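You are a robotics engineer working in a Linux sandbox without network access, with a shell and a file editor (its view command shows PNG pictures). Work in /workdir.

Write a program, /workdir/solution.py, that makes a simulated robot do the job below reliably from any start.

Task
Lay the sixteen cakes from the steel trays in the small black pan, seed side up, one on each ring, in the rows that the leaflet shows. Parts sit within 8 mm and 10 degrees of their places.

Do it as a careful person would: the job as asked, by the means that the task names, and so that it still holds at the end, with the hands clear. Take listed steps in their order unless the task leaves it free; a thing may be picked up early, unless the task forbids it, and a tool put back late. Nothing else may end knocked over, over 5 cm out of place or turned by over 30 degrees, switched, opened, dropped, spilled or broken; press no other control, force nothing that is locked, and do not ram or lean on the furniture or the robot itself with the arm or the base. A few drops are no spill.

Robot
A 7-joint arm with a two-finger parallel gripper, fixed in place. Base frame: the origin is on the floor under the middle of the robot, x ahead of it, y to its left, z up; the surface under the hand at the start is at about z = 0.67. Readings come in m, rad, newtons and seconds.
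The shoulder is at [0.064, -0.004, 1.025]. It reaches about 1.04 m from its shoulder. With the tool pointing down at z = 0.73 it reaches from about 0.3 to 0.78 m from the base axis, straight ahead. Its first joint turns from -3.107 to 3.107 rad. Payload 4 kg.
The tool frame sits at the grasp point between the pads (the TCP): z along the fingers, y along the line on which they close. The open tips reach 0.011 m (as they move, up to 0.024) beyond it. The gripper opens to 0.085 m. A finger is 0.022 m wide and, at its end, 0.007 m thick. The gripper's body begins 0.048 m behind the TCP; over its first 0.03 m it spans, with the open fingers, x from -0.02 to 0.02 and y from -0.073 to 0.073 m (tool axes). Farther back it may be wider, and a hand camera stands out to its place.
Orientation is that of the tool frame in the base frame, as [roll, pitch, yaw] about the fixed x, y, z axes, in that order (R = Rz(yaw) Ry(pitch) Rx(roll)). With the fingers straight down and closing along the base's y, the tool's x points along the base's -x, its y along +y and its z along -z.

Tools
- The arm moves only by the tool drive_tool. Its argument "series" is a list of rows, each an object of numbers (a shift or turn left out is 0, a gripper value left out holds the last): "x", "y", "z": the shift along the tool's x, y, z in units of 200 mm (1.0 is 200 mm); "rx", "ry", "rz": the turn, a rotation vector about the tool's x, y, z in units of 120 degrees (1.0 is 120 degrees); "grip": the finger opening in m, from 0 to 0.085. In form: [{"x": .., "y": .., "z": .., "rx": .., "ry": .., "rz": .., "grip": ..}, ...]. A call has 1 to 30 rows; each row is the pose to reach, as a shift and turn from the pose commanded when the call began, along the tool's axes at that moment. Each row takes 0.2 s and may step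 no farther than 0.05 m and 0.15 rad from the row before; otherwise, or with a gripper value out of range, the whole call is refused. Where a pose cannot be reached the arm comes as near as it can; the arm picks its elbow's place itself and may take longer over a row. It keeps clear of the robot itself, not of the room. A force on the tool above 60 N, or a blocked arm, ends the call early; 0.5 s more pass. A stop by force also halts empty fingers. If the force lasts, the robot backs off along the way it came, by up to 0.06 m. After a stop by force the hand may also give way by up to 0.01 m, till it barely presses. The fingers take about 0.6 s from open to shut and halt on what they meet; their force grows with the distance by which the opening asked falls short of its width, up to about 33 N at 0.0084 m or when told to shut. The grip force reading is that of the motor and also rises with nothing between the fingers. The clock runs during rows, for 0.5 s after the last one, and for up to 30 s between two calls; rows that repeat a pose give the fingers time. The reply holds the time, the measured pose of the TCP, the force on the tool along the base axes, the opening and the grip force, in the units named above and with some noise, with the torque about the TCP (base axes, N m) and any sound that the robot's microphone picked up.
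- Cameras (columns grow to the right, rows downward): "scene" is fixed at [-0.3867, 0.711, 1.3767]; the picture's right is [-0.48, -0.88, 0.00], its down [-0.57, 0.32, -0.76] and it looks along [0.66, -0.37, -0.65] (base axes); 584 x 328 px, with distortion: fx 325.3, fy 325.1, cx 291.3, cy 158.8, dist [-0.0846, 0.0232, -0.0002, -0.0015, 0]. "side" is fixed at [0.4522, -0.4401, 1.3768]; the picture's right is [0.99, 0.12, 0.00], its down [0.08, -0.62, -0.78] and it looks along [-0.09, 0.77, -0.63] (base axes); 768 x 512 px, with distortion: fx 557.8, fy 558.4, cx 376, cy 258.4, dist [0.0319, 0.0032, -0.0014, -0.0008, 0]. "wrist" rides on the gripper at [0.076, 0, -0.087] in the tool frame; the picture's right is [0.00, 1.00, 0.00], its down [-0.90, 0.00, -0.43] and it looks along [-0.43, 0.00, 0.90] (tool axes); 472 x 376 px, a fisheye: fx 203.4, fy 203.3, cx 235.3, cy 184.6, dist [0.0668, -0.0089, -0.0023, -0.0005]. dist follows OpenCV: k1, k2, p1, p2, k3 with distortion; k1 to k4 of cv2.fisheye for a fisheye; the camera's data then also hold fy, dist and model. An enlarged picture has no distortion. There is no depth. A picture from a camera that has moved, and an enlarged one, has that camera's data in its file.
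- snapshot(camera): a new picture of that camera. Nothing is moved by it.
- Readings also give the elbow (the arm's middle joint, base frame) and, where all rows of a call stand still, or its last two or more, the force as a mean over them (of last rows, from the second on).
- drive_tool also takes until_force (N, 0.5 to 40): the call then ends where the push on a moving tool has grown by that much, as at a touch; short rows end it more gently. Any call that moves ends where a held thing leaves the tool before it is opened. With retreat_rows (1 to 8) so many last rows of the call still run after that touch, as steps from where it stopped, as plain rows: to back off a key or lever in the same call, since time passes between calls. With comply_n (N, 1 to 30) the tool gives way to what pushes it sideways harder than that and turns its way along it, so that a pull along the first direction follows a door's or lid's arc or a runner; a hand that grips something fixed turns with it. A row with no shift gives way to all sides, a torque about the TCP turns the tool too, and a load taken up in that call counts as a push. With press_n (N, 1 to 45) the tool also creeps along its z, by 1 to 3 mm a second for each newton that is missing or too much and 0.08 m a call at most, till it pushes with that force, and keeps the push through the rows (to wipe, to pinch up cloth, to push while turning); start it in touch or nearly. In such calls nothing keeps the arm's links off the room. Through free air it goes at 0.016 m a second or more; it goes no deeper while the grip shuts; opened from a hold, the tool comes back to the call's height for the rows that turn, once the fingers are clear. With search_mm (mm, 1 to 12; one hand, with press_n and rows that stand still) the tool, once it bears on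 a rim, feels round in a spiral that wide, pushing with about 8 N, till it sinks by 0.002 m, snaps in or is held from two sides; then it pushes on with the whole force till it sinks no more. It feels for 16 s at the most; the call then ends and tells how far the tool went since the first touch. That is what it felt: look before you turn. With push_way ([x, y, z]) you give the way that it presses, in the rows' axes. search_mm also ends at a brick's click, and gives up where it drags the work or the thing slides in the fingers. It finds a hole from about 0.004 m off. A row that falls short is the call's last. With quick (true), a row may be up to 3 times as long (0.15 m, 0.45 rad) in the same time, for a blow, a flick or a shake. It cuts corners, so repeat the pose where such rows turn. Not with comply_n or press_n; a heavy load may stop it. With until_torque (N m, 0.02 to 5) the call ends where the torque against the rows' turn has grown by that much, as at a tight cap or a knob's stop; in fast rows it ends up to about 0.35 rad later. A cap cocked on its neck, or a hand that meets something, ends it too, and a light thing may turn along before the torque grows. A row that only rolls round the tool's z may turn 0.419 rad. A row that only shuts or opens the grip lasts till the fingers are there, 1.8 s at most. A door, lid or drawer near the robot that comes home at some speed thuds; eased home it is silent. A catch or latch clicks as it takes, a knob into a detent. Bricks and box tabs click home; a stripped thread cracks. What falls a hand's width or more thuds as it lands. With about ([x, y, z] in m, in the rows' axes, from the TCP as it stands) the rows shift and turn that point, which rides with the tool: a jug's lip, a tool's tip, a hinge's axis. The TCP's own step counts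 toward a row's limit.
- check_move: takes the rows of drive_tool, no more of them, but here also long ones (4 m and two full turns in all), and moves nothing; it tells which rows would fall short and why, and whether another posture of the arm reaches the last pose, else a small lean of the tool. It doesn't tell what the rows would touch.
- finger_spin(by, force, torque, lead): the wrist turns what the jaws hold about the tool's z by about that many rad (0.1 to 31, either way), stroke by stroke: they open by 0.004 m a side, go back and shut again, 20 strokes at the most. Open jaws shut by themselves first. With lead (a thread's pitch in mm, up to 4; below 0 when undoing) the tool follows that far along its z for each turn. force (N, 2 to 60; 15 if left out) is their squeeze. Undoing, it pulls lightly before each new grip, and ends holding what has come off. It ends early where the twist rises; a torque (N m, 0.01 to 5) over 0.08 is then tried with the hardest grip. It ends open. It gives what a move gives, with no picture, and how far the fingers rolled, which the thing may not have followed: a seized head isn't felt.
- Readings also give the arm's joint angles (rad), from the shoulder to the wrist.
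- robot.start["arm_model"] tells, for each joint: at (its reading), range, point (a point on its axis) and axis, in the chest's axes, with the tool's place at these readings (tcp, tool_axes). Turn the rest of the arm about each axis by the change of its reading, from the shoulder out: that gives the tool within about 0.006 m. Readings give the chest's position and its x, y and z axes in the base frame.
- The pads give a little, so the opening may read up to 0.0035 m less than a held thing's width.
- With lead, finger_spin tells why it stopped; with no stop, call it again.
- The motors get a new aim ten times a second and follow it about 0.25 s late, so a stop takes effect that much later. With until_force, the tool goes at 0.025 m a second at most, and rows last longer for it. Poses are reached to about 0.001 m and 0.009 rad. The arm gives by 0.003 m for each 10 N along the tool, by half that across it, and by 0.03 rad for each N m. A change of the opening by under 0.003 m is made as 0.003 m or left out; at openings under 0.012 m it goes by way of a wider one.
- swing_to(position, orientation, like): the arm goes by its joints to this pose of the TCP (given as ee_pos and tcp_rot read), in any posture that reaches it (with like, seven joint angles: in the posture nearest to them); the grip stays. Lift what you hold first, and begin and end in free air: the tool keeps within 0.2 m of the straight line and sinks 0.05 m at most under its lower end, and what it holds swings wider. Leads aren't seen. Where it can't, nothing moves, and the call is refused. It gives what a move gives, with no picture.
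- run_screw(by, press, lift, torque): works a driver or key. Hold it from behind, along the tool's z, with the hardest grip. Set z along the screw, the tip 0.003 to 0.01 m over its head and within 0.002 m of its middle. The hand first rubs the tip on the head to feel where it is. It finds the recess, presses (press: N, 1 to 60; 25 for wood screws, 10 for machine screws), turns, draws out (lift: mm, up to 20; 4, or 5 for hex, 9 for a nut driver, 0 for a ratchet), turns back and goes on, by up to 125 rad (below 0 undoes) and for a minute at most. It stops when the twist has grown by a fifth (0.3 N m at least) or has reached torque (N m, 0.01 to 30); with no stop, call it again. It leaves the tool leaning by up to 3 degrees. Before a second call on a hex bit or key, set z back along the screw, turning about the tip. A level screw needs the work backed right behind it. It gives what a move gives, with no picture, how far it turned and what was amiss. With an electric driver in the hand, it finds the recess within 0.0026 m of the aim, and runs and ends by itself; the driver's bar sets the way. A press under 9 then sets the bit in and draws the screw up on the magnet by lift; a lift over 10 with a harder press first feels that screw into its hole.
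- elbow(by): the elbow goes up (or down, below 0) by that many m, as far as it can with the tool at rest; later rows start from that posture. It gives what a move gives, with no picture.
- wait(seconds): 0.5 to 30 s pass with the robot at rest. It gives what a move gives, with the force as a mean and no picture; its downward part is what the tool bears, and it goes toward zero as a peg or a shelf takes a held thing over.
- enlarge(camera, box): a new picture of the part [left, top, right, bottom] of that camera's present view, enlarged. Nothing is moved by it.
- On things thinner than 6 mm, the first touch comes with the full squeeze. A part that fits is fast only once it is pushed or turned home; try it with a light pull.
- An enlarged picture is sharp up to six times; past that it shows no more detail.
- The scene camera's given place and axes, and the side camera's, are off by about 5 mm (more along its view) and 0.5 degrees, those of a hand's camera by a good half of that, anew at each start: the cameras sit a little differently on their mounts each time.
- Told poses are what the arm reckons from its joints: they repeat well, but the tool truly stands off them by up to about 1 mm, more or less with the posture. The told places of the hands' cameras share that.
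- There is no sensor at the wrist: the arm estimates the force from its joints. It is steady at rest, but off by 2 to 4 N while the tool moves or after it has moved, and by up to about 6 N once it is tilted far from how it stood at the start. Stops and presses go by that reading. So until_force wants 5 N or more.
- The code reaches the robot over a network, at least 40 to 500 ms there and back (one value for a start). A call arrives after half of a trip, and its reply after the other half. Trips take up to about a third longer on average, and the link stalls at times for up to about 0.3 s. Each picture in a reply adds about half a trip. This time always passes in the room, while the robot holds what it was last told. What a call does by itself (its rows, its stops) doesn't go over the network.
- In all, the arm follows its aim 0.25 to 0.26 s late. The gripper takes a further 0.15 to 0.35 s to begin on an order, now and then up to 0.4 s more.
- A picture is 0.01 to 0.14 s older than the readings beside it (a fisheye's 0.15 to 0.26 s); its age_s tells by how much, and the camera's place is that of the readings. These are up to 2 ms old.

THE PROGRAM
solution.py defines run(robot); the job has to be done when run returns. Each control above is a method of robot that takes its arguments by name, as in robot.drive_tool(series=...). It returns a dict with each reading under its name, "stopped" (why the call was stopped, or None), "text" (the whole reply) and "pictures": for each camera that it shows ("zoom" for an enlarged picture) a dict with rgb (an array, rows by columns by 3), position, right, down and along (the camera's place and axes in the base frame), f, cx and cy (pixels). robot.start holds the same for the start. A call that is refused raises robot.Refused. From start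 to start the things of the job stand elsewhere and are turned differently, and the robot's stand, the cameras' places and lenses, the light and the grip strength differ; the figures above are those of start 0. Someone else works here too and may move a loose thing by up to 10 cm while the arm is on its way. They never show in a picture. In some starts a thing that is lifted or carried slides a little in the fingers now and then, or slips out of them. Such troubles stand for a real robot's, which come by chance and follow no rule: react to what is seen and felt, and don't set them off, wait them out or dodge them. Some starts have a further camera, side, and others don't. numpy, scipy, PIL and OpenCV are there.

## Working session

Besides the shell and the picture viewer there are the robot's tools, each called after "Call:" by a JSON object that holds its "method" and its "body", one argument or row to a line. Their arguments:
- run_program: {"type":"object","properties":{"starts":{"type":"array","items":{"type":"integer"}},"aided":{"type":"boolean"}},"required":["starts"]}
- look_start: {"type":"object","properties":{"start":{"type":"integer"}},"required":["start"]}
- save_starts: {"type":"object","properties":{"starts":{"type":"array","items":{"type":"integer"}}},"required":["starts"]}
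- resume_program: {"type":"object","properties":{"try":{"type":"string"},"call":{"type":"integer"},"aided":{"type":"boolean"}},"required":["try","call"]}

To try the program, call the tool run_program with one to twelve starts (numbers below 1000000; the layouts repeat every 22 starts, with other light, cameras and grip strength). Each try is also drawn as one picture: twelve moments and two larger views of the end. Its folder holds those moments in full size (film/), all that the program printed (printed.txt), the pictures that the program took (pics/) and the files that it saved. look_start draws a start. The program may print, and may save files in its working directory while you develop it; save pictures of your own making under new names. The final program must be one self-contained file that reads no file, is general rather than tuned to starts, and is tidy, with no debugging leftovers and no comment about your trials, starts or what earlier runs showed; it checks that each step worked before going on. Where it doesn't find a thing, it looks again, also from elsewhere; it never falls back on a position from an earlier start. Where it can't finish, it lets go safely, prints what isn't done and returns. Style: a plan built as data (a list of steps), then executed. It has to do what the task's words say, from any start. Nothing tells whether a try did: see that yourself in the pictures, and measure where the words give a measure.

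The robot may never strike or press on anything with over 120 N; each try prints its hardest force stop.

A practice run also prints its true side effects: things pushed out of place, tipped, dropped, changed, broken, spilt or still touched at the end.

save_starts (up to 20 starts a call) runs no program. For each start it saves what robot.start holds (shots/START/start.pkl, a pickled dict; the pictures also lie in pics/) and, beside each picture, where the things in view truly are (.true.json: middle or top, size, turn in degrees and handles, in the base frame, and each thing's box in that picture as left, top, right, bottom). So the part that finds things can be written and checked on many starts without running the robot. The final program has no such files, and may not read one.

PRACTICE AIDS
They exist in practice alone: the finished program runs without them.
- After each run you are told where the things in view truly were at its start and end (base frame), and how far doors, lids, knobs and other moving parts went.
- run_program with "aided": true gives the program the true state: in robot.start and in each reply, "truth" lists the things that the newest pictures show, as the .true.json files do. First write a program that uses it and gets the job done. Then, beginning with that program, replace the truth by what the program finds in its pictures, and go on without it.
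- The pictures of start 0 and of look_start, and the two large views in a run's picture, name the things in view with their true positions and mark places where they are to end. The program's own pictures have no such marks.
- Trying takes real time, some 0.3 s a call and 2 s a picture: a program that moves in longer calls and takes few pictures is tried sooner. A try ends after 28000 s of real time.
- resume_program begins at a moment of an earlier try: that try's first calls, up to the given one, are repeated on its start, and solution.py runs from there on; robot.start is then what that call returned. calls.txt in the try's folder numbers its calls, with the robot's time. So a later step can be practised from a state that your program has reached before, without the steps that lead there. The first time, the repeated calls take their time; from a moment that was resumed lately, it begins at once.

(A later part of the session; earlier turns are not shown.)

Call:
{"method": "run_program", "body": {
  "starts": [125,128,129,130,131,133,134,137,140,141,143,160]
}}

```text
start 125: the program ran to its end; ended at 960 s after 543 calls; force stops 0; side effects: none; picture: runs/032_start125/film.png
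truly, at the start (base frame, m): red stamped cake middle [0.194, 0.508, 0.683], turned 0.0 degrees; red stamped cake middle [0.596, 0.064, 0.683], turned -153.0 degrees; red stamped cake middle [0.743, 0.116, 0.683], turned -74.0 degrees; red stamped cake middle [0.239, 0.661, 0.683], turned -11.0 degrees; black sesame cake middle [0.643, 0.114, 0.683], turned 162.0 degrees; black sesame cake middle [0.147, 0.462, 0.683], turned -36.0 degrees; black sesame cake middle [0.789, 0.165, 0.683], turned -131.0 degrees; black sesame cake middle [0.19, 0.613, 0.683], turned 155.0 degrees; golden sesame cake middle [0.092, 0.518, 0.683], turned -136.0 degrees; golden sesame cake middle [0.701, 0.065, 0.683], turned -141.0 degrees; golden sesame cake middle [0.291, 0.605, 0.683], turned 12.0 degrees; golden sesame cake middle [0.731, 0.217, 0.683], turned 17.0 degrees; golden sesame cake middle [0.654, 0.012, 0.683], turned -45.0 degrees; golden sesame cake middle [0.141, 0.567, 0.683], turned 96.0 degrees; golden sesame cake middle [0.687, 0.166, 0.683], turned -141.0 degrees; golden sesame cake middle [0.244, 0.558, 0.683], turned 43.0 degrees
truly, at the end (base frame, m): red stamped cake middle [0.453, 0.415, 0.683], turned -4.0 degrees; red stamped cake middle [0.572, 0.296, 0.683], turned 57.0 degrees; red stamped cake middle [0.514, 0.355, 0.683], turned -13.0 degrees; red stamped cake middle [0.394, 0.474, 0.683], turned -22.0 degrees; black sesame cake middle [0.466, 0.309, 0.683], turned -179.0 degrees; black sesame cake middle [0.406, 0.367, 0.683], turned 99.0 degrees; black sesame cake middle [0.526, 0.249, 0.683], turned 169.0 degrees; black sesame cake middle [0.347, 0.428, 0.683], turned 135.0 degrees; golden sesame cake middle [0.254, 0.334, 0.683], turned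 -146.0 degrees; golden sesame cake middle [0.432, 0.156, 0.683], turned -77.0 degrees; golden sesame cake middle [0.313, 0.275, 0.683], turned -120.0 degrees; golden sesame cake middle [0.479, 0.203, 0.683], turned -180.0 degrees; golden sesame cake middle [0.373, 0.214, 0.683], turned -21.0 degrees; golden sesame cake middle [0.301, 0.381, 0.683], turned 67.0 degrees; golden sesame cake middle [0.42, 0.262, 0.683], turned -120.0 degrees; golden sesame cake middle [0.36, 0.322, 0.683], turned 4.0 degrees
lay_on_ring failed: there is no cake between the fingers
lay_on_ring failed: a cake isn't seen where it should be
Done: all sixteen cakes lie on their rings, seed side up.

start 128: the program ran to its end; ended at 752 s after 391 calls; force stops 0; side effects: none; picture: runs/032_start128/film.png
truly, at the start (base frame, m): red stamped cake middle [0.235, 0.471, 0.683], turned 3.0 degrees; red stamped cake middle [0.653, -0.023, 0.683], turned -146.0 degrees; red stamped cake middle [0.793, 0.047, 0.683], turned -67.0 degrees; red stamped cake middle [0.271, 0.626, 0.683], turned -8.0 degrees; black sesame cake middle [0.694, 0.033, 0.683], turned 169.0 degrees; black sesame cake middle [0.19, 0.423, 0.683], turned -33.0 degrees; black sesame cake middle [0.832, 0.102, 0.683], turned -124.0 degrees; black sesame cake middle [0.225, 0.576, 0.683], turned 158.0 degrees; golden sesame cake middle [0.132, 0.476, 0.683], turned -133.0 degrees; golden sesame cake middle [0.757, -0.008, 0.683], turned -134.0 degrees; golden sesame cake middle [0.327, 0.573, 0.683], turned 14.0 degrees; golden sesame cake middle [0.768, 0.146, 0.683], turned 24.0 degrees; golden sesame cake middle [0.717, -0.067, 0.683], turned -38.0 degrees; golden sesame cake middle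 [0.178, 0.528, 0.683], turned 99.0 degrees; golden sesame cake middle [0.73, 0.09, 0.683], turned -133.0 degrees; golden sesame cake middle [0.282, 0.524, 0.683], turned 46.0 degrees
truly, at the end (base frame, m): red stamped cake middle [0.489, 0.379, 0.683], turned 2.0 degrees; red stamped cake middle [0.55, 0.319, 0.683], turned -87.0 degrees; red stamped cake middle [0.609, 0.26, 0.683], turned -26.0 degrees; red stamped cake middle [0.43, 0.439, 0.683], turned -19.0 degrees; black sesame cake middle [0.504, 0.273, 0.683], turned -172.0 degrees; black sesame cake middle [0.441, 0.332, 0.683], turned 55.0 degrees; black sesame cake middle [0.562, 0.213, 0.683], turned 126.0 degrees; black sesame cake middle [0.384, 0.392, 0.683], turned 111.0 degrees; golden sesame cake middle [0.29, 0.298, 0.683], turned -172.0 degrees; golden sesame cake middle [0.468, 0.119, 0.683], turned -79.0 degrees; golden sesame cake middle [0.35, 0.239, 0.683], turned -126.0 degrees; golden sesame cake middle [0.515, 0.167, 0.683], turned 161.0 degrees; golden sesame cake middle [0.409, 0.179, 0.683], turned -78.0 degrees; golden sesame cake middle [0.337, 0.345, 0.683], turned 69.0 degrees; golden sesame cake middle [0.456, 0.225, 0.683], turned -122.0 degrees; golden sesame cake middle [0.395, 0.285, 0.683], turned 7.0 degrees
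Done: all sixteen cakes lie on their rings, seed side up.

start 129: the program ran to its end; ended at 683 s after 383 calls; force stops 0; side effects: none; picture: runs/032_start129/film.png
truly, at the start (base frame, m): red stamped cake middle [0.64, -0.038, 0.683], turned -89.0 degrees; red stamped cake middle [0.263, -0.506, 0.683], turned 109.0 degrees; red stamped cake middle [0.294, -0.659, 0.683], turned -172.0 degrees; red stamped cake middle [0.793, -0.079, 0.683], turned -100.0 degrees; black sesame cake middle [0.306, -0.56, 0.683], turned 64.0 degrees; black sesame cake middle [0.593, 0.008, 0.683], turned -125.0 degrees; black sesame cake middle [0.337, -0.711, 0.683], turned 131.0 degrees; black sesame cake middle [0.745, -0.031, 0.683], turned 66.0 degrees; golden sesame cake middle [0.648, 0.064, 0.683], turned 135.0 degrees; golden sesame cake middle [0.25, -0.61, 0.683], turned 121.0 degrees; golden sesame cake middle [0.739, -0.133, 0.683], turned -77.0 degrees; golden sesame cake middle [0.396, -0.661, 0.683], turned -81.0 degrees; golden sesame cake middle [0.203, -0.556, 0.683], turned -143.0 degrees; golden sesame cake middle [0.698, 0.017, 0.683], turned 8.0 degrees; golden sesame cake middle [0.352, -0.61, 0.683], turned 122.0 degrees; golden sesame cake middle [0.691, -0.087, 0.683], turned -45.0 degrees
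truly, at the end (base frame, m): red stamped cake middle [0.555, -0.313, 0.683], turned -98.0 degrees; red stamped cake middle [0.496, -0.372, 0.683], turned 178.0 degrees; red stamped cake middle [0.436, -0.431, 0.683], turned -112.0 degrees; red stamped cake middle [0.614, -0.254, 0.683], turned -140.0 degrees; black sesame cake middle [0.448, -0.325, 0.683], turned 111.0 degrees; black sesame cake middle [0.509, -0.266, 0.683], turned 155.0 degrees; black sesame cake middle [0.39, -0.386, 0.683], turned 1.0 degrees; black sesame cake middle [0.567, -0.206, 0.683], turned 76.0 degrees; golden sesame cake middle [0.475, -0.113, 0.683], turned 134.0 degrees; golden sesame cake middle [0.297, -0.291, 0.683], turned 23.0 degrees; golden sesame cake middle [0.416, -0.172, 0.683], turned 172.0 degrees; golden sesame cake middle [0.343, -0.338, 0.683], turned -65.0 degrees; golden sesame cake middle [0.356, -0.232, 0.683], turned -104.0 degrees; golden sesame cake middle [0.522, -0.16, 0.683], turned -3.0 degrees; golden sesame cake middle [0.403, -0.279, 0.683], turned 171.0 degrees; golden sesame cake middle [0.462, -0.22, 0.683], turned -63.0 degrees
Done: all sixteen cakes lie on their rings, seed side up.

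start 130: the program ran to its end; ended at 902 s after 410 calls; force stops 0; side effects: none; picture: runs/032_start130/film.png
truly, at the start (base frame, m): red stamped cake middle [0.167, 0.621, 0.683], turned 0.0 degrees; red stamped cake middle [0.534, 0.168, 0.683], turned -162.0 degrees; red stamped cake middle [0.687, 0.196, 0.683], turned -83.0 degrees; red stamped cake middle [0.211, 0.773, 0.683], turned -11.0 degrees; black sesame cake middle [0.589, 0.21, 0.683], turned 152.0 degrees; black sesame cake middle [0.12, 0.574, 0.683], turned -36.0 degrees; black sesame cake middle [0.741, 0.237, 0.683], turned -140.0 degrees; black sesame cake middle [0.162, 0.725, 0.683], turned 155.0 degrees; golden sesame cake middle [0.065, 0.63, 0.683], turned -136.0 degrees; golden sesame cake middle [0.638, 0.153, 0.683], turned -151.0 degrees; golden sesame cake middle [0.264, 0.718, 0.683], turned 12.0 degrees; golden sesame cake middle [0.692, 0.298, 0.683], turned 8.0 degrees; golden sesame cake middle [0.583, 0.107, 0.683], turned -55.0 degrees; golden sesame cake middle [0.113, 0.679, 0.683], turned 97.0 degrees; golden sesame cake middle [0.64, 0.254, 0.683], turned -150.0 degrees; golden sesame cake middle [0.217, 0.671, 0.683], turned 44.0 degrees
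truly, at the end (base frame, m): red stamped cake middle [0.419, 0.521, 0.683], turned 0.0 degrees; red stamped cake middle [0.478, 0.461, 0.683], turned -93.0 degrees; red stamped cake middle [0.538, 0.402, 0.683], turned -24.0 degrees; red stamped cake middle [0.359, 0.58, 0.683], turned -71.0 degrees; black sesame cake middle [0.431, 0.415, 0.683], turned -168.0 degrees; black sesame cake middle [0.312, 0.533, 0.683], turned -126.0 degrees; black sesame cake middle [0.492, 0.356, 0.683], turned -61.0 degrees; black sesame cake middle [0.372, 0.475, 0.683], turned -68.0 degrees; golden sesame cake middle [0.219, 0.44, 0.683], turned -117.0 degrees; golden sesame cake middle [0.397, 0.262, 0.683], turned 37.0 degrees; golden sesame cake middle [0.278, 0.381, 0.683], turned 132.0 degrees; golden sesame cake middle [0.444, 0.309, 0.683], turned -156.0 degrees; golden sesame cake middle [0.337, 0.32, 0.683], turned -25.0 degrees; golden sesame cake middle [0.266, 0.486, 0.683], turned 77.0 degrees; golden sesame cake middle [0.385, 0.368, 0.683], turned -109.0 degrees; golden sesame cake middle [0.325, 0.427, 0.683], turned 14.0 degrees
Done: all sixteen cakes lie on their rings, seed side up.

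start 131: the program ran to its end; ended at 928 s after 512 calls; force stops 0; side effects: none; picture: runs/032_start131/film.png
truly, at the start (base frame, m): red stamped cake middle [0.235, 0.548, 0.683], turned 1.0 degrees; red stamped cake middle [0.609, 0.051, 0.683], turned -162.0 degrees; red stamped cake middle [0.762, 0.079, 0.683], turned -83.0 degrees; red stamped cake middle [0.278, 0.701, 0.683], turned -10.0 degrees; black sesame cake middle [0.663, 0.093, 0.683], turned 153.0 degrees; black sesame cake middle [0.188, 0.502, 0.683], turned -36.0 degrees; black sesame cake middle [0.815, 0.121, 0.683], turned -140.0 degrees; black sesame cake middle [0.229, 0.653, 0.683], turned 156.0 degrees; golden sesame cake middle [0.133, 0.557, 0.683], turned -136.0 degrees; golden sesame cake middle [0.713, 0.036, 0.683], turned -150.0 degrees; golden sesame cake middle [0.331, 0.647, 0.683], turned 12.0 degrees; golden sesame cake middle [0.766, 0.181, 0.683], turned 8.0 degrees; golden sesame cake middle [0.658, -0.01, 0.683], turned -54.0 degrees; golden sesame cake middle [0.181, 0.607, 0.683], turned 97.0 degrees; golden sesame cake middle [0.714, 0.138, 0.683], turned -149.0 degrees; golden sesame cake middle [0.284, 0.599, 0.683], turned 44.0 degrees
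truly, at the end (base frame, m): red stamped cake middle [0.49, 0.45, 0.683], turned -4.0 degrees; red stamped cake middle [0.549, 0.39, 0.683], turned -93.0 degrees; red stamped cake middle [0.608, 0.33, 0.683], turned -51.0 degrees; red stamped cake middle [0.43, 0.509, 0.683], turned -30.0 degrees; black sesame cake middle [0.503, 0.345, 0.683], turned -179.0 degrees; black sesame cake middle [0.443, 0.402, 0.683], turned -32.0 degrees; black sesame cake middle [0.562, 0.285, 0.683], turned 40.0 degrees; black sesame cake middle [0.383, 0.462, 0.683], turned 108.0 degrees; golden sesame cake middle [0.29, 0.369, 0.683], turned -169.0 degrees; golden sesame cake middle [0.468, 0.191, 0.683], turned 6.0 degrees; golden sesame cake middle [0.35, 0.31, 0.683], turned -119.0 degrees; golden sesame cake middle [0.516, 0.239, 0.683], turned -127.0 degrees; golden sesame cake middle [0.408, 0.25, 0.683], turned -22.0 degrees; golden sesame cake middle [0.337, 0.416, 0.683], turned 77.0 degrees; golden sesame cake middle [0.456, 0.298, 0.683], turned -119.0 degrees; golden sesame cake middle [0.396, 0.356, 0.683], turned 4.0 degrees
Done: all sixteen cakes lie on their rings, seed side up.

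start 133: the program ran to its end; ended at 896 s after 387 calls; force stops 0; side effects: none; picture: runs/032_start133/film.png
truly, at the start (base frame, m): red stamped cake middle [0.234, 0.483, 0.683], turned -3.0 degrees; red stamped cake middle [0.65, 0.051, 0.683], turned -170.0 degrees; red stamped cake middle [0.805, 0.058, 0.683], turned -91.0 degrees; red stamped cake middle [0.287, 0.633, 0.683], turned -14.0 degrees; black sesame cake middle [0.709, 0.085, 0.683], turned 145.0 degrees; black sesame cake middle [0.184, 0.439, 0.683], turned -39.0 degrees; black sesame cake middle [0.863, 0.092, 0.683], turned -148.0 degrees; black sesame cake middle [0.235, 0.587, 0.683], turned 152.0 degrees; golden sesame cake middle [0.132, 0.498, 0.683], turned -139.0 degrees; golden sesame cake middle [0.75, 0.022, 0.683], turned -158.0 degrees; golden sesame cake middle [0.336, 0.574, 0.683], turned 8.0 degrees; golden sesame cake middle [0.823, 0.158, 0.683], turned 0.0 degrees; golden sesame cake middle [0.69, -0.016, 0.683], turned -62.0 degrees; golden sesame cake middle [0.184, 0.544, 0.683], turned 93.0 degrees; golden sesame cake middle [0.766, 0.122, 0.683], turned -157.0 degrees; golden sesame cake middle [0.286, 0.53, 0.683], turned 40.0 degrees
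truly, at the end (base frame, m): red stamped cake middle [0.489, 0.379, 0.683], turned -4.0 degrees; red stamped cake middle [0.548, 0.319, 0.683], turned -99.0 degrees; red stamped cake middle [0.608, 0.261, 0.683], turned -41.0 degrees; red stamped cake middle [0.429, 0.439, 0.683], turned -26.0 degrees; black sesame cake middle [0.502, 0.272, 0.683], turned -176.0 degrees; black sesame cake middle [0.442, 0.332, 0.683], turned 46.0 degrees; black sesame cake middle [0.561, 0.214, 0.683], turned 112.0 degrees; black sesame cake middle [0.383, 0.392, 0.683], turned 135.0 degrees; golden sesame cake middle [0.289, 0.297, 0.683], turned -169.0 degrees; golden sesame cake middle [0.514, 0.167, 0.683], turned -64.0 degrees; golden sesame cake middle [0.35, 0.239, 0.683], turned -132.0 degrees; golden sesame cake middle [0.467, 0.119, 0.683], turned -56.0 degrees; golden sesame cake middle [0.409, 0.179, 0.683], turned -42.0 degrees; golden sesame cake middle [0.337, 0.345, 0.683], turned 64.0 degrees; golden sesame cake middle [0.455, 0.226, 0.683], turned -17.0 degrees; golden sesame cake middle [0.396, 0.285, 0.683], turned 12.0 degrees
Done: all sixteen cakes lie on their rings, seed side up.

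start 134: the program ran to its end; ended at 845 s after 417 calls; force stops 0; side effects: none; picture: runs/032_start134/film.png
truly, at the start (base frame, m): red stamped cake middle [0.198, 0.584, 0.683], turned 1.0 degrees; red stamped cake middle [0.588, 0.095, 0.683], turned -150.0 degrees; red stamped cake middle [0.731, 0.156, 0.683], turned -70.0 degrees; red stamped cake middle [0.24, 0.737, 0.683], turned -10.0 degrees; black sesame cake middle [0.632, 0.148, 0.683], turned 165.0 degrees; black sesame cake middle [0.151, 0.538, 0.683], turned -35.0 degrees; black sesame cake middle [0.774, 0.209, 0.683], turned -127.0 degrees; black sesame cake middle [0.192, 0.689, 0.683], turned 156.0 degrees; golden sesame cake middle [0.095, 0.593, 0.683], turned -135.0 degrees; golden sesame cake middle [0.692, 0.103, 0.683], turned -138.0 degrees; golden sesame cake middle [0.293, 0.683, 0.683], turned 12.0 degrees; golden sesame cake middle [0.713, 0.257, 0.683], turned 20.0 degrees; golden sesame cake middle [0.649, 0.047, 0.683], turned -42.0 degrees; golden sesame cake middle [0.144, 0.642, 0.683], turned 97.0 degrees; golden sesame cake middle [0.672, 0.203, 0.683], turned -137.0 degrees; golden sesame cake middle [0.247, 0.635, 0.683], turned 44.0 degrees
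truly, at the end (base frame, m): red stamped cake middle [0.453, 0.486, 0.683], turned 1.0 degrees; red stamped cake middle [0.513, 0.425, 0.683], turned -91.0 degrees; red stamped cake middle [0.573, 0.366, 0.683], turned -10.0 degrees; red stamped cake middle [0.396, 0.544, 0.683], turned -29.0 degrees; black sesame cake middle [0.467, 0.379, 0.683], turned -166.0 degrees; black sesame cake middle [0.407, 0.438, 0.683], turned 12.0 degrees; black sesame cake middle [0.526, 0.32, 0.683], turned -58.0 degrees; black sesame cake middle [0.348, 0.498, 0.683], turned -76.0 degrees; golden sesame cake middle [0.254, 0.404, 0.683], turned -146.0 degrees; golden sesame cake middle [0.433, 0.226, 0.683], turned -14.0 degrees; golden sesame cake middle [0.314, 0.345, 0.683], turned -128.0 degrees; golden sesame cake middle [0.479, 0.273, 0.683], turned -18.0 degrees; golden sesame cake middle [0.375, 0.286, 0.683], turned -22.0 degrees; golden sesame cake middle [0.301, 0.452, 0.683], turned 76.0 degrees; golden sesame cake middle [0.42, 0.332, 0.683], turned -106.0 degrees; golden sesame cake middle [0.36, 0.392, 0.683], turned 14.0 degrees
Done: all sixteen cakes lie on their rings, seed side up.

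start 137: the program ran to its end; ended at 913 s after 512 calls; force stops 0; side effects: none; picture: runs/032_start137/film.png
truly, at the start (base frame, m): red stamped cake middle [0.227, 0.475, 0.683], turned -3.0 degrees; red stamped cake middle [0.675, 0.037, 0.683], turned -149.0 degrees; red stamped cake middle [0.817, 0.099, 0.683], turned -69.0 degrees; red stamped cake middle [0.279, 0.625, 0.683], turned -14.0 degrees; black sesame cake middle [0.718, 0.09, 0.683], turned 166.0 degrees; black sesame cake middle [0.177, 0.432, 0.683], turned -39.0 degrees; black sesame cake middle [0.859, 0.152, 0.683], turned -127.0 degrees; black sesame cake middle [0.228, 0.58, 0.683], turned 152.0 degrees; golden sesame cake middle [0.125, 0.49, 0.683], turned -139.0 degrees; golden sesame cake middle [0.779, 0.046, 0.683], turned -137.0 degrees; golden sesame cake middle [0.329, 0.567, 0.683], turned 9.0 degrees; golden sesame cake middle [0.798, 0.2, 0.683], turned 21.0 degrees; golden sesame cake middle [0.737, -0.011, 0.683], turned -41.0 degrees; golden sesame cake middle [0.176, 0.537, 0.683], turned 94.0 degrees; golden sesame cake middle [0.758, 0.145, 0.683], turned -136.0 degrees; golden sesame cake middle [0.279, 0.523, 0.683], turned 41.0 degrees
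truly, at the end (base frame, m): red stamped cake middle [0.489, 0.379, 0.683], turned -3.0 degrees; red stamped cake middle [0.548, 0.32, 0.683], turned -78.0 degrees; red stamped cake middle [0.608, 0.26, 0.683], turned -28.0 degrees; red stamped cake middle [0.429, 0.439, 0.683], turned -24.0 degrees; black sesame cake middle [0.503, 0.273, 0.683], turned -176.0 degrees; black sesame cake middle [0.442, 0.332, 0.683], turned 56.0 degrees; black sesame cake middle [0.562, 0.213, 0.683], turned 95.0 degrees; black sesame cake middle [0.382, 0.393, 0.683], turned 180.0 degrees; golden sesame cake middle [0.291, 0.298, 0.683], turned -168.0 degrees; golden sesame cake middle [0.515, 0.166, 0.683], turned 1.0 degrees; golden sesame cake middle [0.35, 0.239, 0.683], turned -132.0 degrees; golden sesame cake middle [0.468, 0.119, 0.683], turned -69.0 degrees; golden sesame cake middle [0.409, 0.179, 0.683], turned -100.0 degrees; golden sesame cake middle [0.338, 0.345, 0.683], turned 64.0 degrees; golden sesame cake middle [0.454, 0.226, 0.683], turned -13.0 degrees; golden sesame cake middle [0.396, 0.286, 0.683], turned 11.0 degrees
Done: all sixteen cakes lie on their rings, seed side up.

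start 140: the program ran to its end; ended at 750 s after 376 calls; force stops 0; side effects: none; picture: runs/032_start140/film.png
truly, at the start (base frame, m): red stamped cake middle [0.235, 0.486, 0.683], turned 0.0 degrees; red stamped cake middle [0.661, 0.022, 0.683], turned -152.0 degrees; red stamped cake middle [0.807, 0.076, 0.683], turned -73.0 degrees; red stamped cake middle [0.281, 0.638, 0.683], turned -11.0 degrees; black sesame cake middle [0.707, 0.073, 0.683], turned 163.0 degrees; black sesame cake middle [0.187, 0.44, 0.683], turned -36.0 degrees; black sesame cake middle [0.852, 0.126, 0.683], turned -130.0 degrees; black sesame cake middle [0.231, 0.591, 0.683], turned 155.0 degrees; golden sesame cake middle [0.133, 0.496, 0.683], turned -137.0 degrees; golden sesame cake middle [0.765, 0.025, 0.683], turned -140.0 degrees; golden sesame cake middle [0.333, 0.582, 0.683], turned 11.0 degrees; golden sesame cake middle [0.794, 0.177, 0.683], turned 18.0 degrees; golden sesame cake middle [0.72, -0.03, 0.683], turned -44.0 degrees; golden sesame cake middle [0.182, 0.545, 0.683], turned 96.0 degrees; golden sesame cake middle [0.75, 0.125, 0.683], turned -140.0 degrees; golden sesame cake middle [0.285, 0.536, 0.683], turned 43.0 degrees
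truly, at the end (base frame, m): red stamped cake middle [0.525, 0.415, 0.683], turned 10.0 degrees; red stamped cake middle [0.585, 0.354, 0.683], turned -82.0 degrees; red stamped cake middle [0.644, 0.295, 0.683], turned -63.0 degrees; red stamped cake middle [0.467, 0.474, 0.683], turned -22.0 degrees; black sesame cake middle [0.538, 0.307, 0.683], turned -167.0 degrees; black sesame cake middle [0.418, 0.427, 0.683], turned -2.0 degrees; black sesame cake middle [0.599, 0.249, 0.683], turned -49.0 degrees; black sesame cake middle [0.478, 0.367, 0.683], turned 146.0 degrees; golden sesame cake middle [0.326, 0.333, 0.683], turned -168.0 degrees; golden sesame cake middle [0.504, 0.156, 0.683], turned -18.0 degrees; golden sesame cake middle [0.385, 0.274, 0.683], turned -88.0 degrees; golden sesame cake middle [0.55, 0.203, 0.683], turned -159.0 degrees; golden sesame cake middle [0.445, 0.215, 0.683], turned -84.0 degrees; golden sesame cake middle [0.374, 0.381, 0.683], turned 76.0 degrees; golden sesame cake middle [0.492, 0.261, 0.683], turned -119.0 degrees; golden sesame cake middle [0.433, 0.32, 0.683], turned 12.0 degrees
Done: all sixteen cakes lie on their rings, seed side up.

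start 141: the program ran to its end; ended at 783 s after 389 calls; force stops 0; side effects: none; picture: runs/032_start141/film.png
truly, at the start (base frame, m): red stamped cake middle [0.212, 0.456, 0.683], turned 0.0 degrees; red stamped cake middle [0.568, -0.063, 0.683], turned -153.0 degrees; red stamped cake middle [0.715, -0.012, 0.683], turned -74.0 degrees; red stamped cake middle [0.258, 0.608, 0.683], turned -12.0 degrees; black sesame cake middle [0.615, -0.013, 0.683], turned 161.0 degrees; black sesame cake middle [0.165, 0.41, 0.683], turned -37.0 degrees; black sesame cake middle [0.761, 0.037, 0.683], turned -131.0 degrees; black sesame cake middle [0.209, 0.561, 0.683], turned 154.0 degrees; golden sesame cake middle [0.11, 0.467, 0.683], turned -137.0 degrees; golden sesame cake middle [0.672, -0.062, 0.683], turned -142.0 degrees; golden sesame cake middle [0.31, 0.552, 0.683], turned 11.0 degrees; golden sesame cake middle [0.704, 0.09, 0.683], turned 17.0 degrees; golden sesame cake middle [0.626, -0.116, 0.683], turned -46.0 degrees; golden sesame cake middle [0.16, 0.515, 0.683], turned 96.0 degrees; golden sesame cake middle [0.659, 0.039, 0.683], turned -141.0 degrees; golden sesame cake middle [0.263, 0.506, 0.683], turned 43.0 degrees
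truly, at the end (base frame, m): red stamped cake middle [0.454, 0.343, 0.683], turned -2.0 degrees; red stamped cake middle [0.515, 0.284, 0.683], turned -84.0 degrees; red stamped cake middle [0.574, 0.225, 0.683], turned -14.0 degrees; red stamped cake middle [0.396, 0.403, 0.683], turned -22.0 degrees; black sesame cake middle [0.467, 0.237, 0.683], turned -169.0 degrees; black sesame cake middle [0.407, 0.295, 0.683], turned 98.0 degrees; black sesame cake middle [0.527, 0.178, 0.683], turned -111.0 degrees; black sesame cake middle [0.347, 0.355, 0.683], turned 174.0 degrees; golden sesame cake middle [0.256, 0.263, 0.683], turned -167.0 degrees; golden sesame cake middle [0.433, 0.085, 0.683], turned -71.0 degrees; golden sesame cake middle [0.315, 0.203, 0.683], turned -138.0 degrees; golden sesame cake middle [0.48, 0.131, 0.683], turned 170.0 degrees; golden sesame cake middle [0.374, 0.144, 0.683], turned -35.0 degrees; golden sesame cake middle [0.302, 0.309, 0.683], turned 66.0 degrees; golden sesame cake middle [0.42, 0.19, 0.683], turned -121.0 degrees; golden sesame cake middle [0.361, 0.25, 0.683], turned -6.0 degrees
Done: all sixteen cakes lie on their rings, seed side up.

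start 143: the program ran to its end; ended at 1094 s after 619 calls; force stops 0; side effects: none; picture: runs/032_start143/film.png
truly, at the start (base frame, m): red stamped cake middle [0.212, 0.451, 0.683], turned 3.0 degrees; red stamped cake middle [0.657, 0.048, 0.683], turned -165.0 degrees; red stamped cake middle [0.811, 0.068, 0.683], turned -86.0 degrees; red stamped cake middle [0.249, 0.605, 0.683], turned -9.0 degrees; black sesame cake middle [0.713, 0.087, 0.683], turned 149.0 degrees; black sesame cake middle [0.166, 0.403, 0.683], turned -34.0 degrees; black sesame cake middle [0.866, 0.106, 0.683], turned -143.0 degrees; black sesame cake middle [0.202, 0.555, 0.683], turned 158.0 degrees; golden sesame cake middle [0.109, 0.456, 0.683], turned -134.0 degrees; golden sesame cake middle [0.759, 0.028, 0.683], turned -154.0 degrees; golden sesame cake middle [0.304, 0.552, 0.683], turned 14.0 degrees; golden sesame cake middle [0.821, 0.169, 0.683], turned 5.0 degrees; golden sesame cake middle [0.702, -0.015, 0.683], turned -58.0 degrees; golden sesame cake middle [0.156, 0.507, 0.683], turned 99.0 degrees; golden sesame cake middle [0.767, 0.129, 0.683], turned -153.0 degrees; golden sesame cake middle [0.259, 0.504, 0.683], turned 46.0 degrees
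truly, at the end (base frame, m): red stamped cake middle [0.489, 0.38, 0.683], turned 3.0 degrees; red stamped cake middle [0.548, 0.32, 0.683], turned -94.0 degrees; red stamped cake middle [0.608, 0.26, 0.683], turned -36.0 degrees; red stamped cake middle [0.429, 0.439, 0.683], turned -18.0 degrees; black sesame cake middle [0.503, 0.274, 0.683], turned -172.0 degrees; black sesame cake middle [0.323, 0.565, 0.7], turned 49.0 degrees; black sesame cake middle [0.561, 0.214, 0.683], turned 76.0 degrees; black sesame cake middle [0.442, 0.332, 0.683], turned 133.0 degrees; golden sesame cake middle [0.29, 0.298, 0.683], turned -165.0 degrees; golden sesame cake middle [0.468, 0.12, 0.683], turned -64.0 degrees; golden sesame cake middle [0.349, 0.239, 0.683], turned -47.0 degrees; golden sesame cake middle [0.515, 0.167, 0.683], turned 85.0 degrees; golden sesame cake middle [0.409, 0.18, 0.683], turned -68.0 degrees; golden sesame cake middle [0.336, 0.345, 0.683], turned 69.0 degrees; golden sesame cake middle [0.456, 0.227, 0.683], turned -23.0 degrees; golden sesame cake middle [0.396, 0.286, 0.683], turned 7.0 degrees
lay_on_ring failed: a cake isn't seen where it should be
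set_down_flat is put off: there is no room for the fingers
set_down_flat failed: there is no cake between the fingers
set_down_flat is put off: there is no room for the fingers
set_down_flat is put off: there is no room for the fingers
set_down_flat is put off: there is no room for the fingers
set_down_flat is put off: there is no room for the fingers
set_down_flat is put off: there is no room for the fingers
set_down_flat is put off: there is no room for the fingers
set_down_flat is put off: there is no room for the fingers
set_down_flat is put off: there is no room for the fingers
set_down_flat is put off: there is no room for the fingers
Not done: ring 1 from the left in row 2 from the back hasn't been seen with its cake on it.

start 160: the program ran to its end; ended at 840 s after 437 calls; force stops 0; side effects: none; picture: runs/032_start160/film.png
truly, at the start (base frame, m): red stamped cake middle [0.103, 0.632, 0.683], turned 4.0 degrees; red stamped cake middle [0.511, 0.179, 0.683], turned -170.0 degrees; red stamped cake middle [0.666, 0.187, 0.683], turned -90.0 degrees; red stamped cake middle [0.137, 0.787, 0.683], turned -7.0 degrees; black sesame cake middle [0.57, 0.214, 0.683], turned 145.0 degrees; black sesame cake middle [0.058, 0.583, 0.683], turned -32.0 degrees; black sesame cake middle [0.724, 0.222, 0.683], turned -147.0 degrees; black sesame cake middle [0.091, 0.736, 0.683], turned 159.0 degrees; golden sesame cake middle [0.0, 0.635, 0.683], turned -132.0 degrees; golden sesame cake middle [0.611, 0.151, 0.683], turned -158.0 degrees; golden sesame cake middle [0.193, 0.735, 0.683], turned 15.0 degrees; golden sesame cake middle [0.683, 0.288, 0.683], turned 1.0 degrees; golden sesame cake middle [0.552, 0.112, 0.683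], turned -62.0 degrees; golden sesame cake middle [0.045, 0.687, 0.683], turned 100.0 degrees; golden sesame cake middle [0.626, 0.251, 0.683], turned -157.0 degrees; golden sesame cake middle [0.149, 0.685, 0.683], turned 47.0 degrees
truly, at the end (base frame, m): red stamped cake middle [0.383, 0.555, 0.683], turned -4.0 degrees; red stamped cake middle [0.442, 0.496, 0.683], turned -99.0 degrees; red stamped cake middle [0.502, 0.436, 0.683], turned -26.0 degrees; red stamped cake middle [0.324, 0.616, 0.683], turned -67.0 degrees; black sesame cake middle [0.396, 0.45, 0.683], turned -156.0 degrees; black sesame cake middle [0.337, 0.509, 0.683], turned 41.0 degrees; black sesame cake middle [0.455, 0.39, 0.683], turned -87.0 degrees; black sesame cake middle [0.277, 0.568, 0.683], turned -15.0 degrees; golden sesame cake middle [0.183, 0.474, 0.683], turned -101.0 degrees; golden sesame cake middle [0.362, 0.297, 0.683], turned -17.0 degrees; golden sesame cake middle [0.243, 0.417, 0.683], turned 125.0 degrees; golden sesame cake middle [0.409, 0.343, 0.683], turned 130.0 degrees; golden sesame cake middle [0.303, 0.357, 0.683], turned -22.0 degrees; golden sesame cake middle [0.231, 0.521, 0.683], turned 89.0 degrees; golden sesame cake middle [0.35, 0.404, 0.683], turned -97.0 degrees; golden sesame cake middle [0.291, 0.463, 0.683], turned 28.0 degrees
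Done: all sixteen cakes lie on their rings, seed side up.
```

View /workdir/runs/032_start143/film.png

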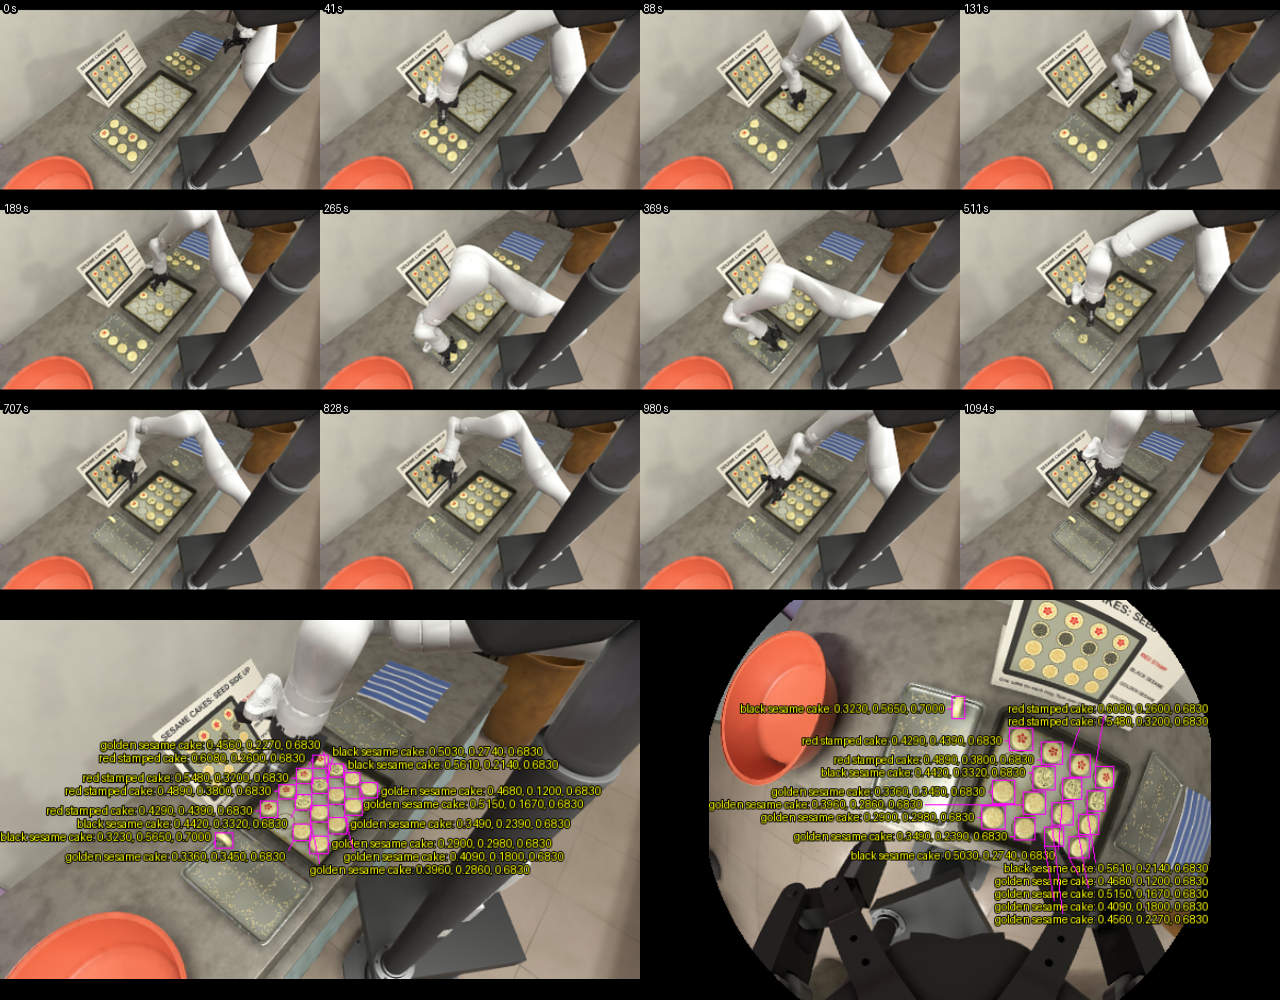

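```bash
cd /workdir && ls runs/032_start143 && ls runs/032_start143/pics | wc -l && ls runs/032_start143/pics | tail -30 && cat runs/032_start143/printed.txt && wc -l runs/032_start143/calls.txt && tail -5 runs/032_start143/calls.txt | cut -c1-300; ls src dev; wc -l src/*
```

```text
calls.txt
film
film.png
pics
printed.txt
solution.py
526
652_zoom.json
652_zoom.png
653_zoom.json
653_zoom.png
654_zoom.json
654_zoom.png
656_wrist.json
656_wrist.png
657_zoom.json
657_zoom.png
658_zoom.json
658_zoom.png
660_wrist.json
660_wrist.png
661_zoom.json
661_zoom.png
662_zoom.json
662_zoom.png
664_wrist.json
664_wrist.png
665_zoom.json
665_zoom.png
667_wrist.json
667_wrist.png
668_zoom.json
668_zoom.png
670_wrist.json
670_wrist.png
671_zoom.json
671_zoom.png
lay_on_ring failed: a cake isn't seen where it should be
set_down_flat is put off: there is no room for the fingers
set_down_flat failed: there is no cake between the fingers
set_down_flat is put off: there is no room for the fingers
set_down_flat is put off: there is no room for the fingers
set_down_flat is put off: there is no room for the fingers
set_down_flat is put off: there is no room for the fingers
set_down_flat is put off: there is no room for the fingers
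set_down_flat is put off: there is no room for the fingers
set_down_flat is put off: there is no room for the fingers
set_down_flat is put off: there is no room for the fingers
set_down_flat is put off: there is no room for the fingers
Not done: ring 1 from the left in row 2 from the back hasn't been seen with its cake on it.
619 runs/032_start143/calls.txt
615 1085.3 s snapshot
616 1085.4 s enlarge
617 1089.2 s drive_tool
618 1091.1 s drive_tool
619 1093.8 s swing_to
dev:
base.py
build.sh
cal.pkl
ck.py
cmpj.py
core.py
d1.py
d10.py
d2.py
d3.py
d4.py
d5.py
d6.py
d7.py
d8.py
d9.py
e1.py
e2.py
e3.py
e4.py
ed.py
endp.py
endv.py
ex.py
exsim.py
exsim2.py
final_025.py
geo.py
gp.py
grips.pkl
hand.py
ikm.py
jobsim.pkl
jobsim.py
jobsim_new.pkl
jobsim_old.pkl
kitchens.pkl
lg.sh
mk_k.py
mont.py
oval.py
overview.py
pole.py
pole2.py
pole3.py
pole4.py
pole5.py
pole6.py
pole7.py
pole8.py
post.npy
probe1.py
probe2.py
probe3.py
roll.py
rp.py
seq.py
src_017
src_019
src_023
src_025
src_031
sv.py
t1.py
t10.py
t11.py
t12.py
t13.py
t14.py
t15.py
t16.py
t17.py
t18.py
t2.py
t3.py
t4.py
t5.py
t6.py
t7.py
t8.py
t9.py
trays.pkl
wd.py
wrap.py
x1.py
x2.py
x3.py
x4.py
x5.py
x6.py
x7.py
x8.py
x9.py

src:
a_head.py
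b_view.py
c_cake.py
d_dish.py
e_plan.py
f_arm.py
g_look.py
h_job.py
  196 src/a_head.py
  146 src/b_view.py
  215 src/c_cake.py
  186 src/d_dish.py
  331 src/e_plan.py
  144 src/f_arm.py
  164 src/g_look.py
  252 src/h_job.py
 1634 total
```

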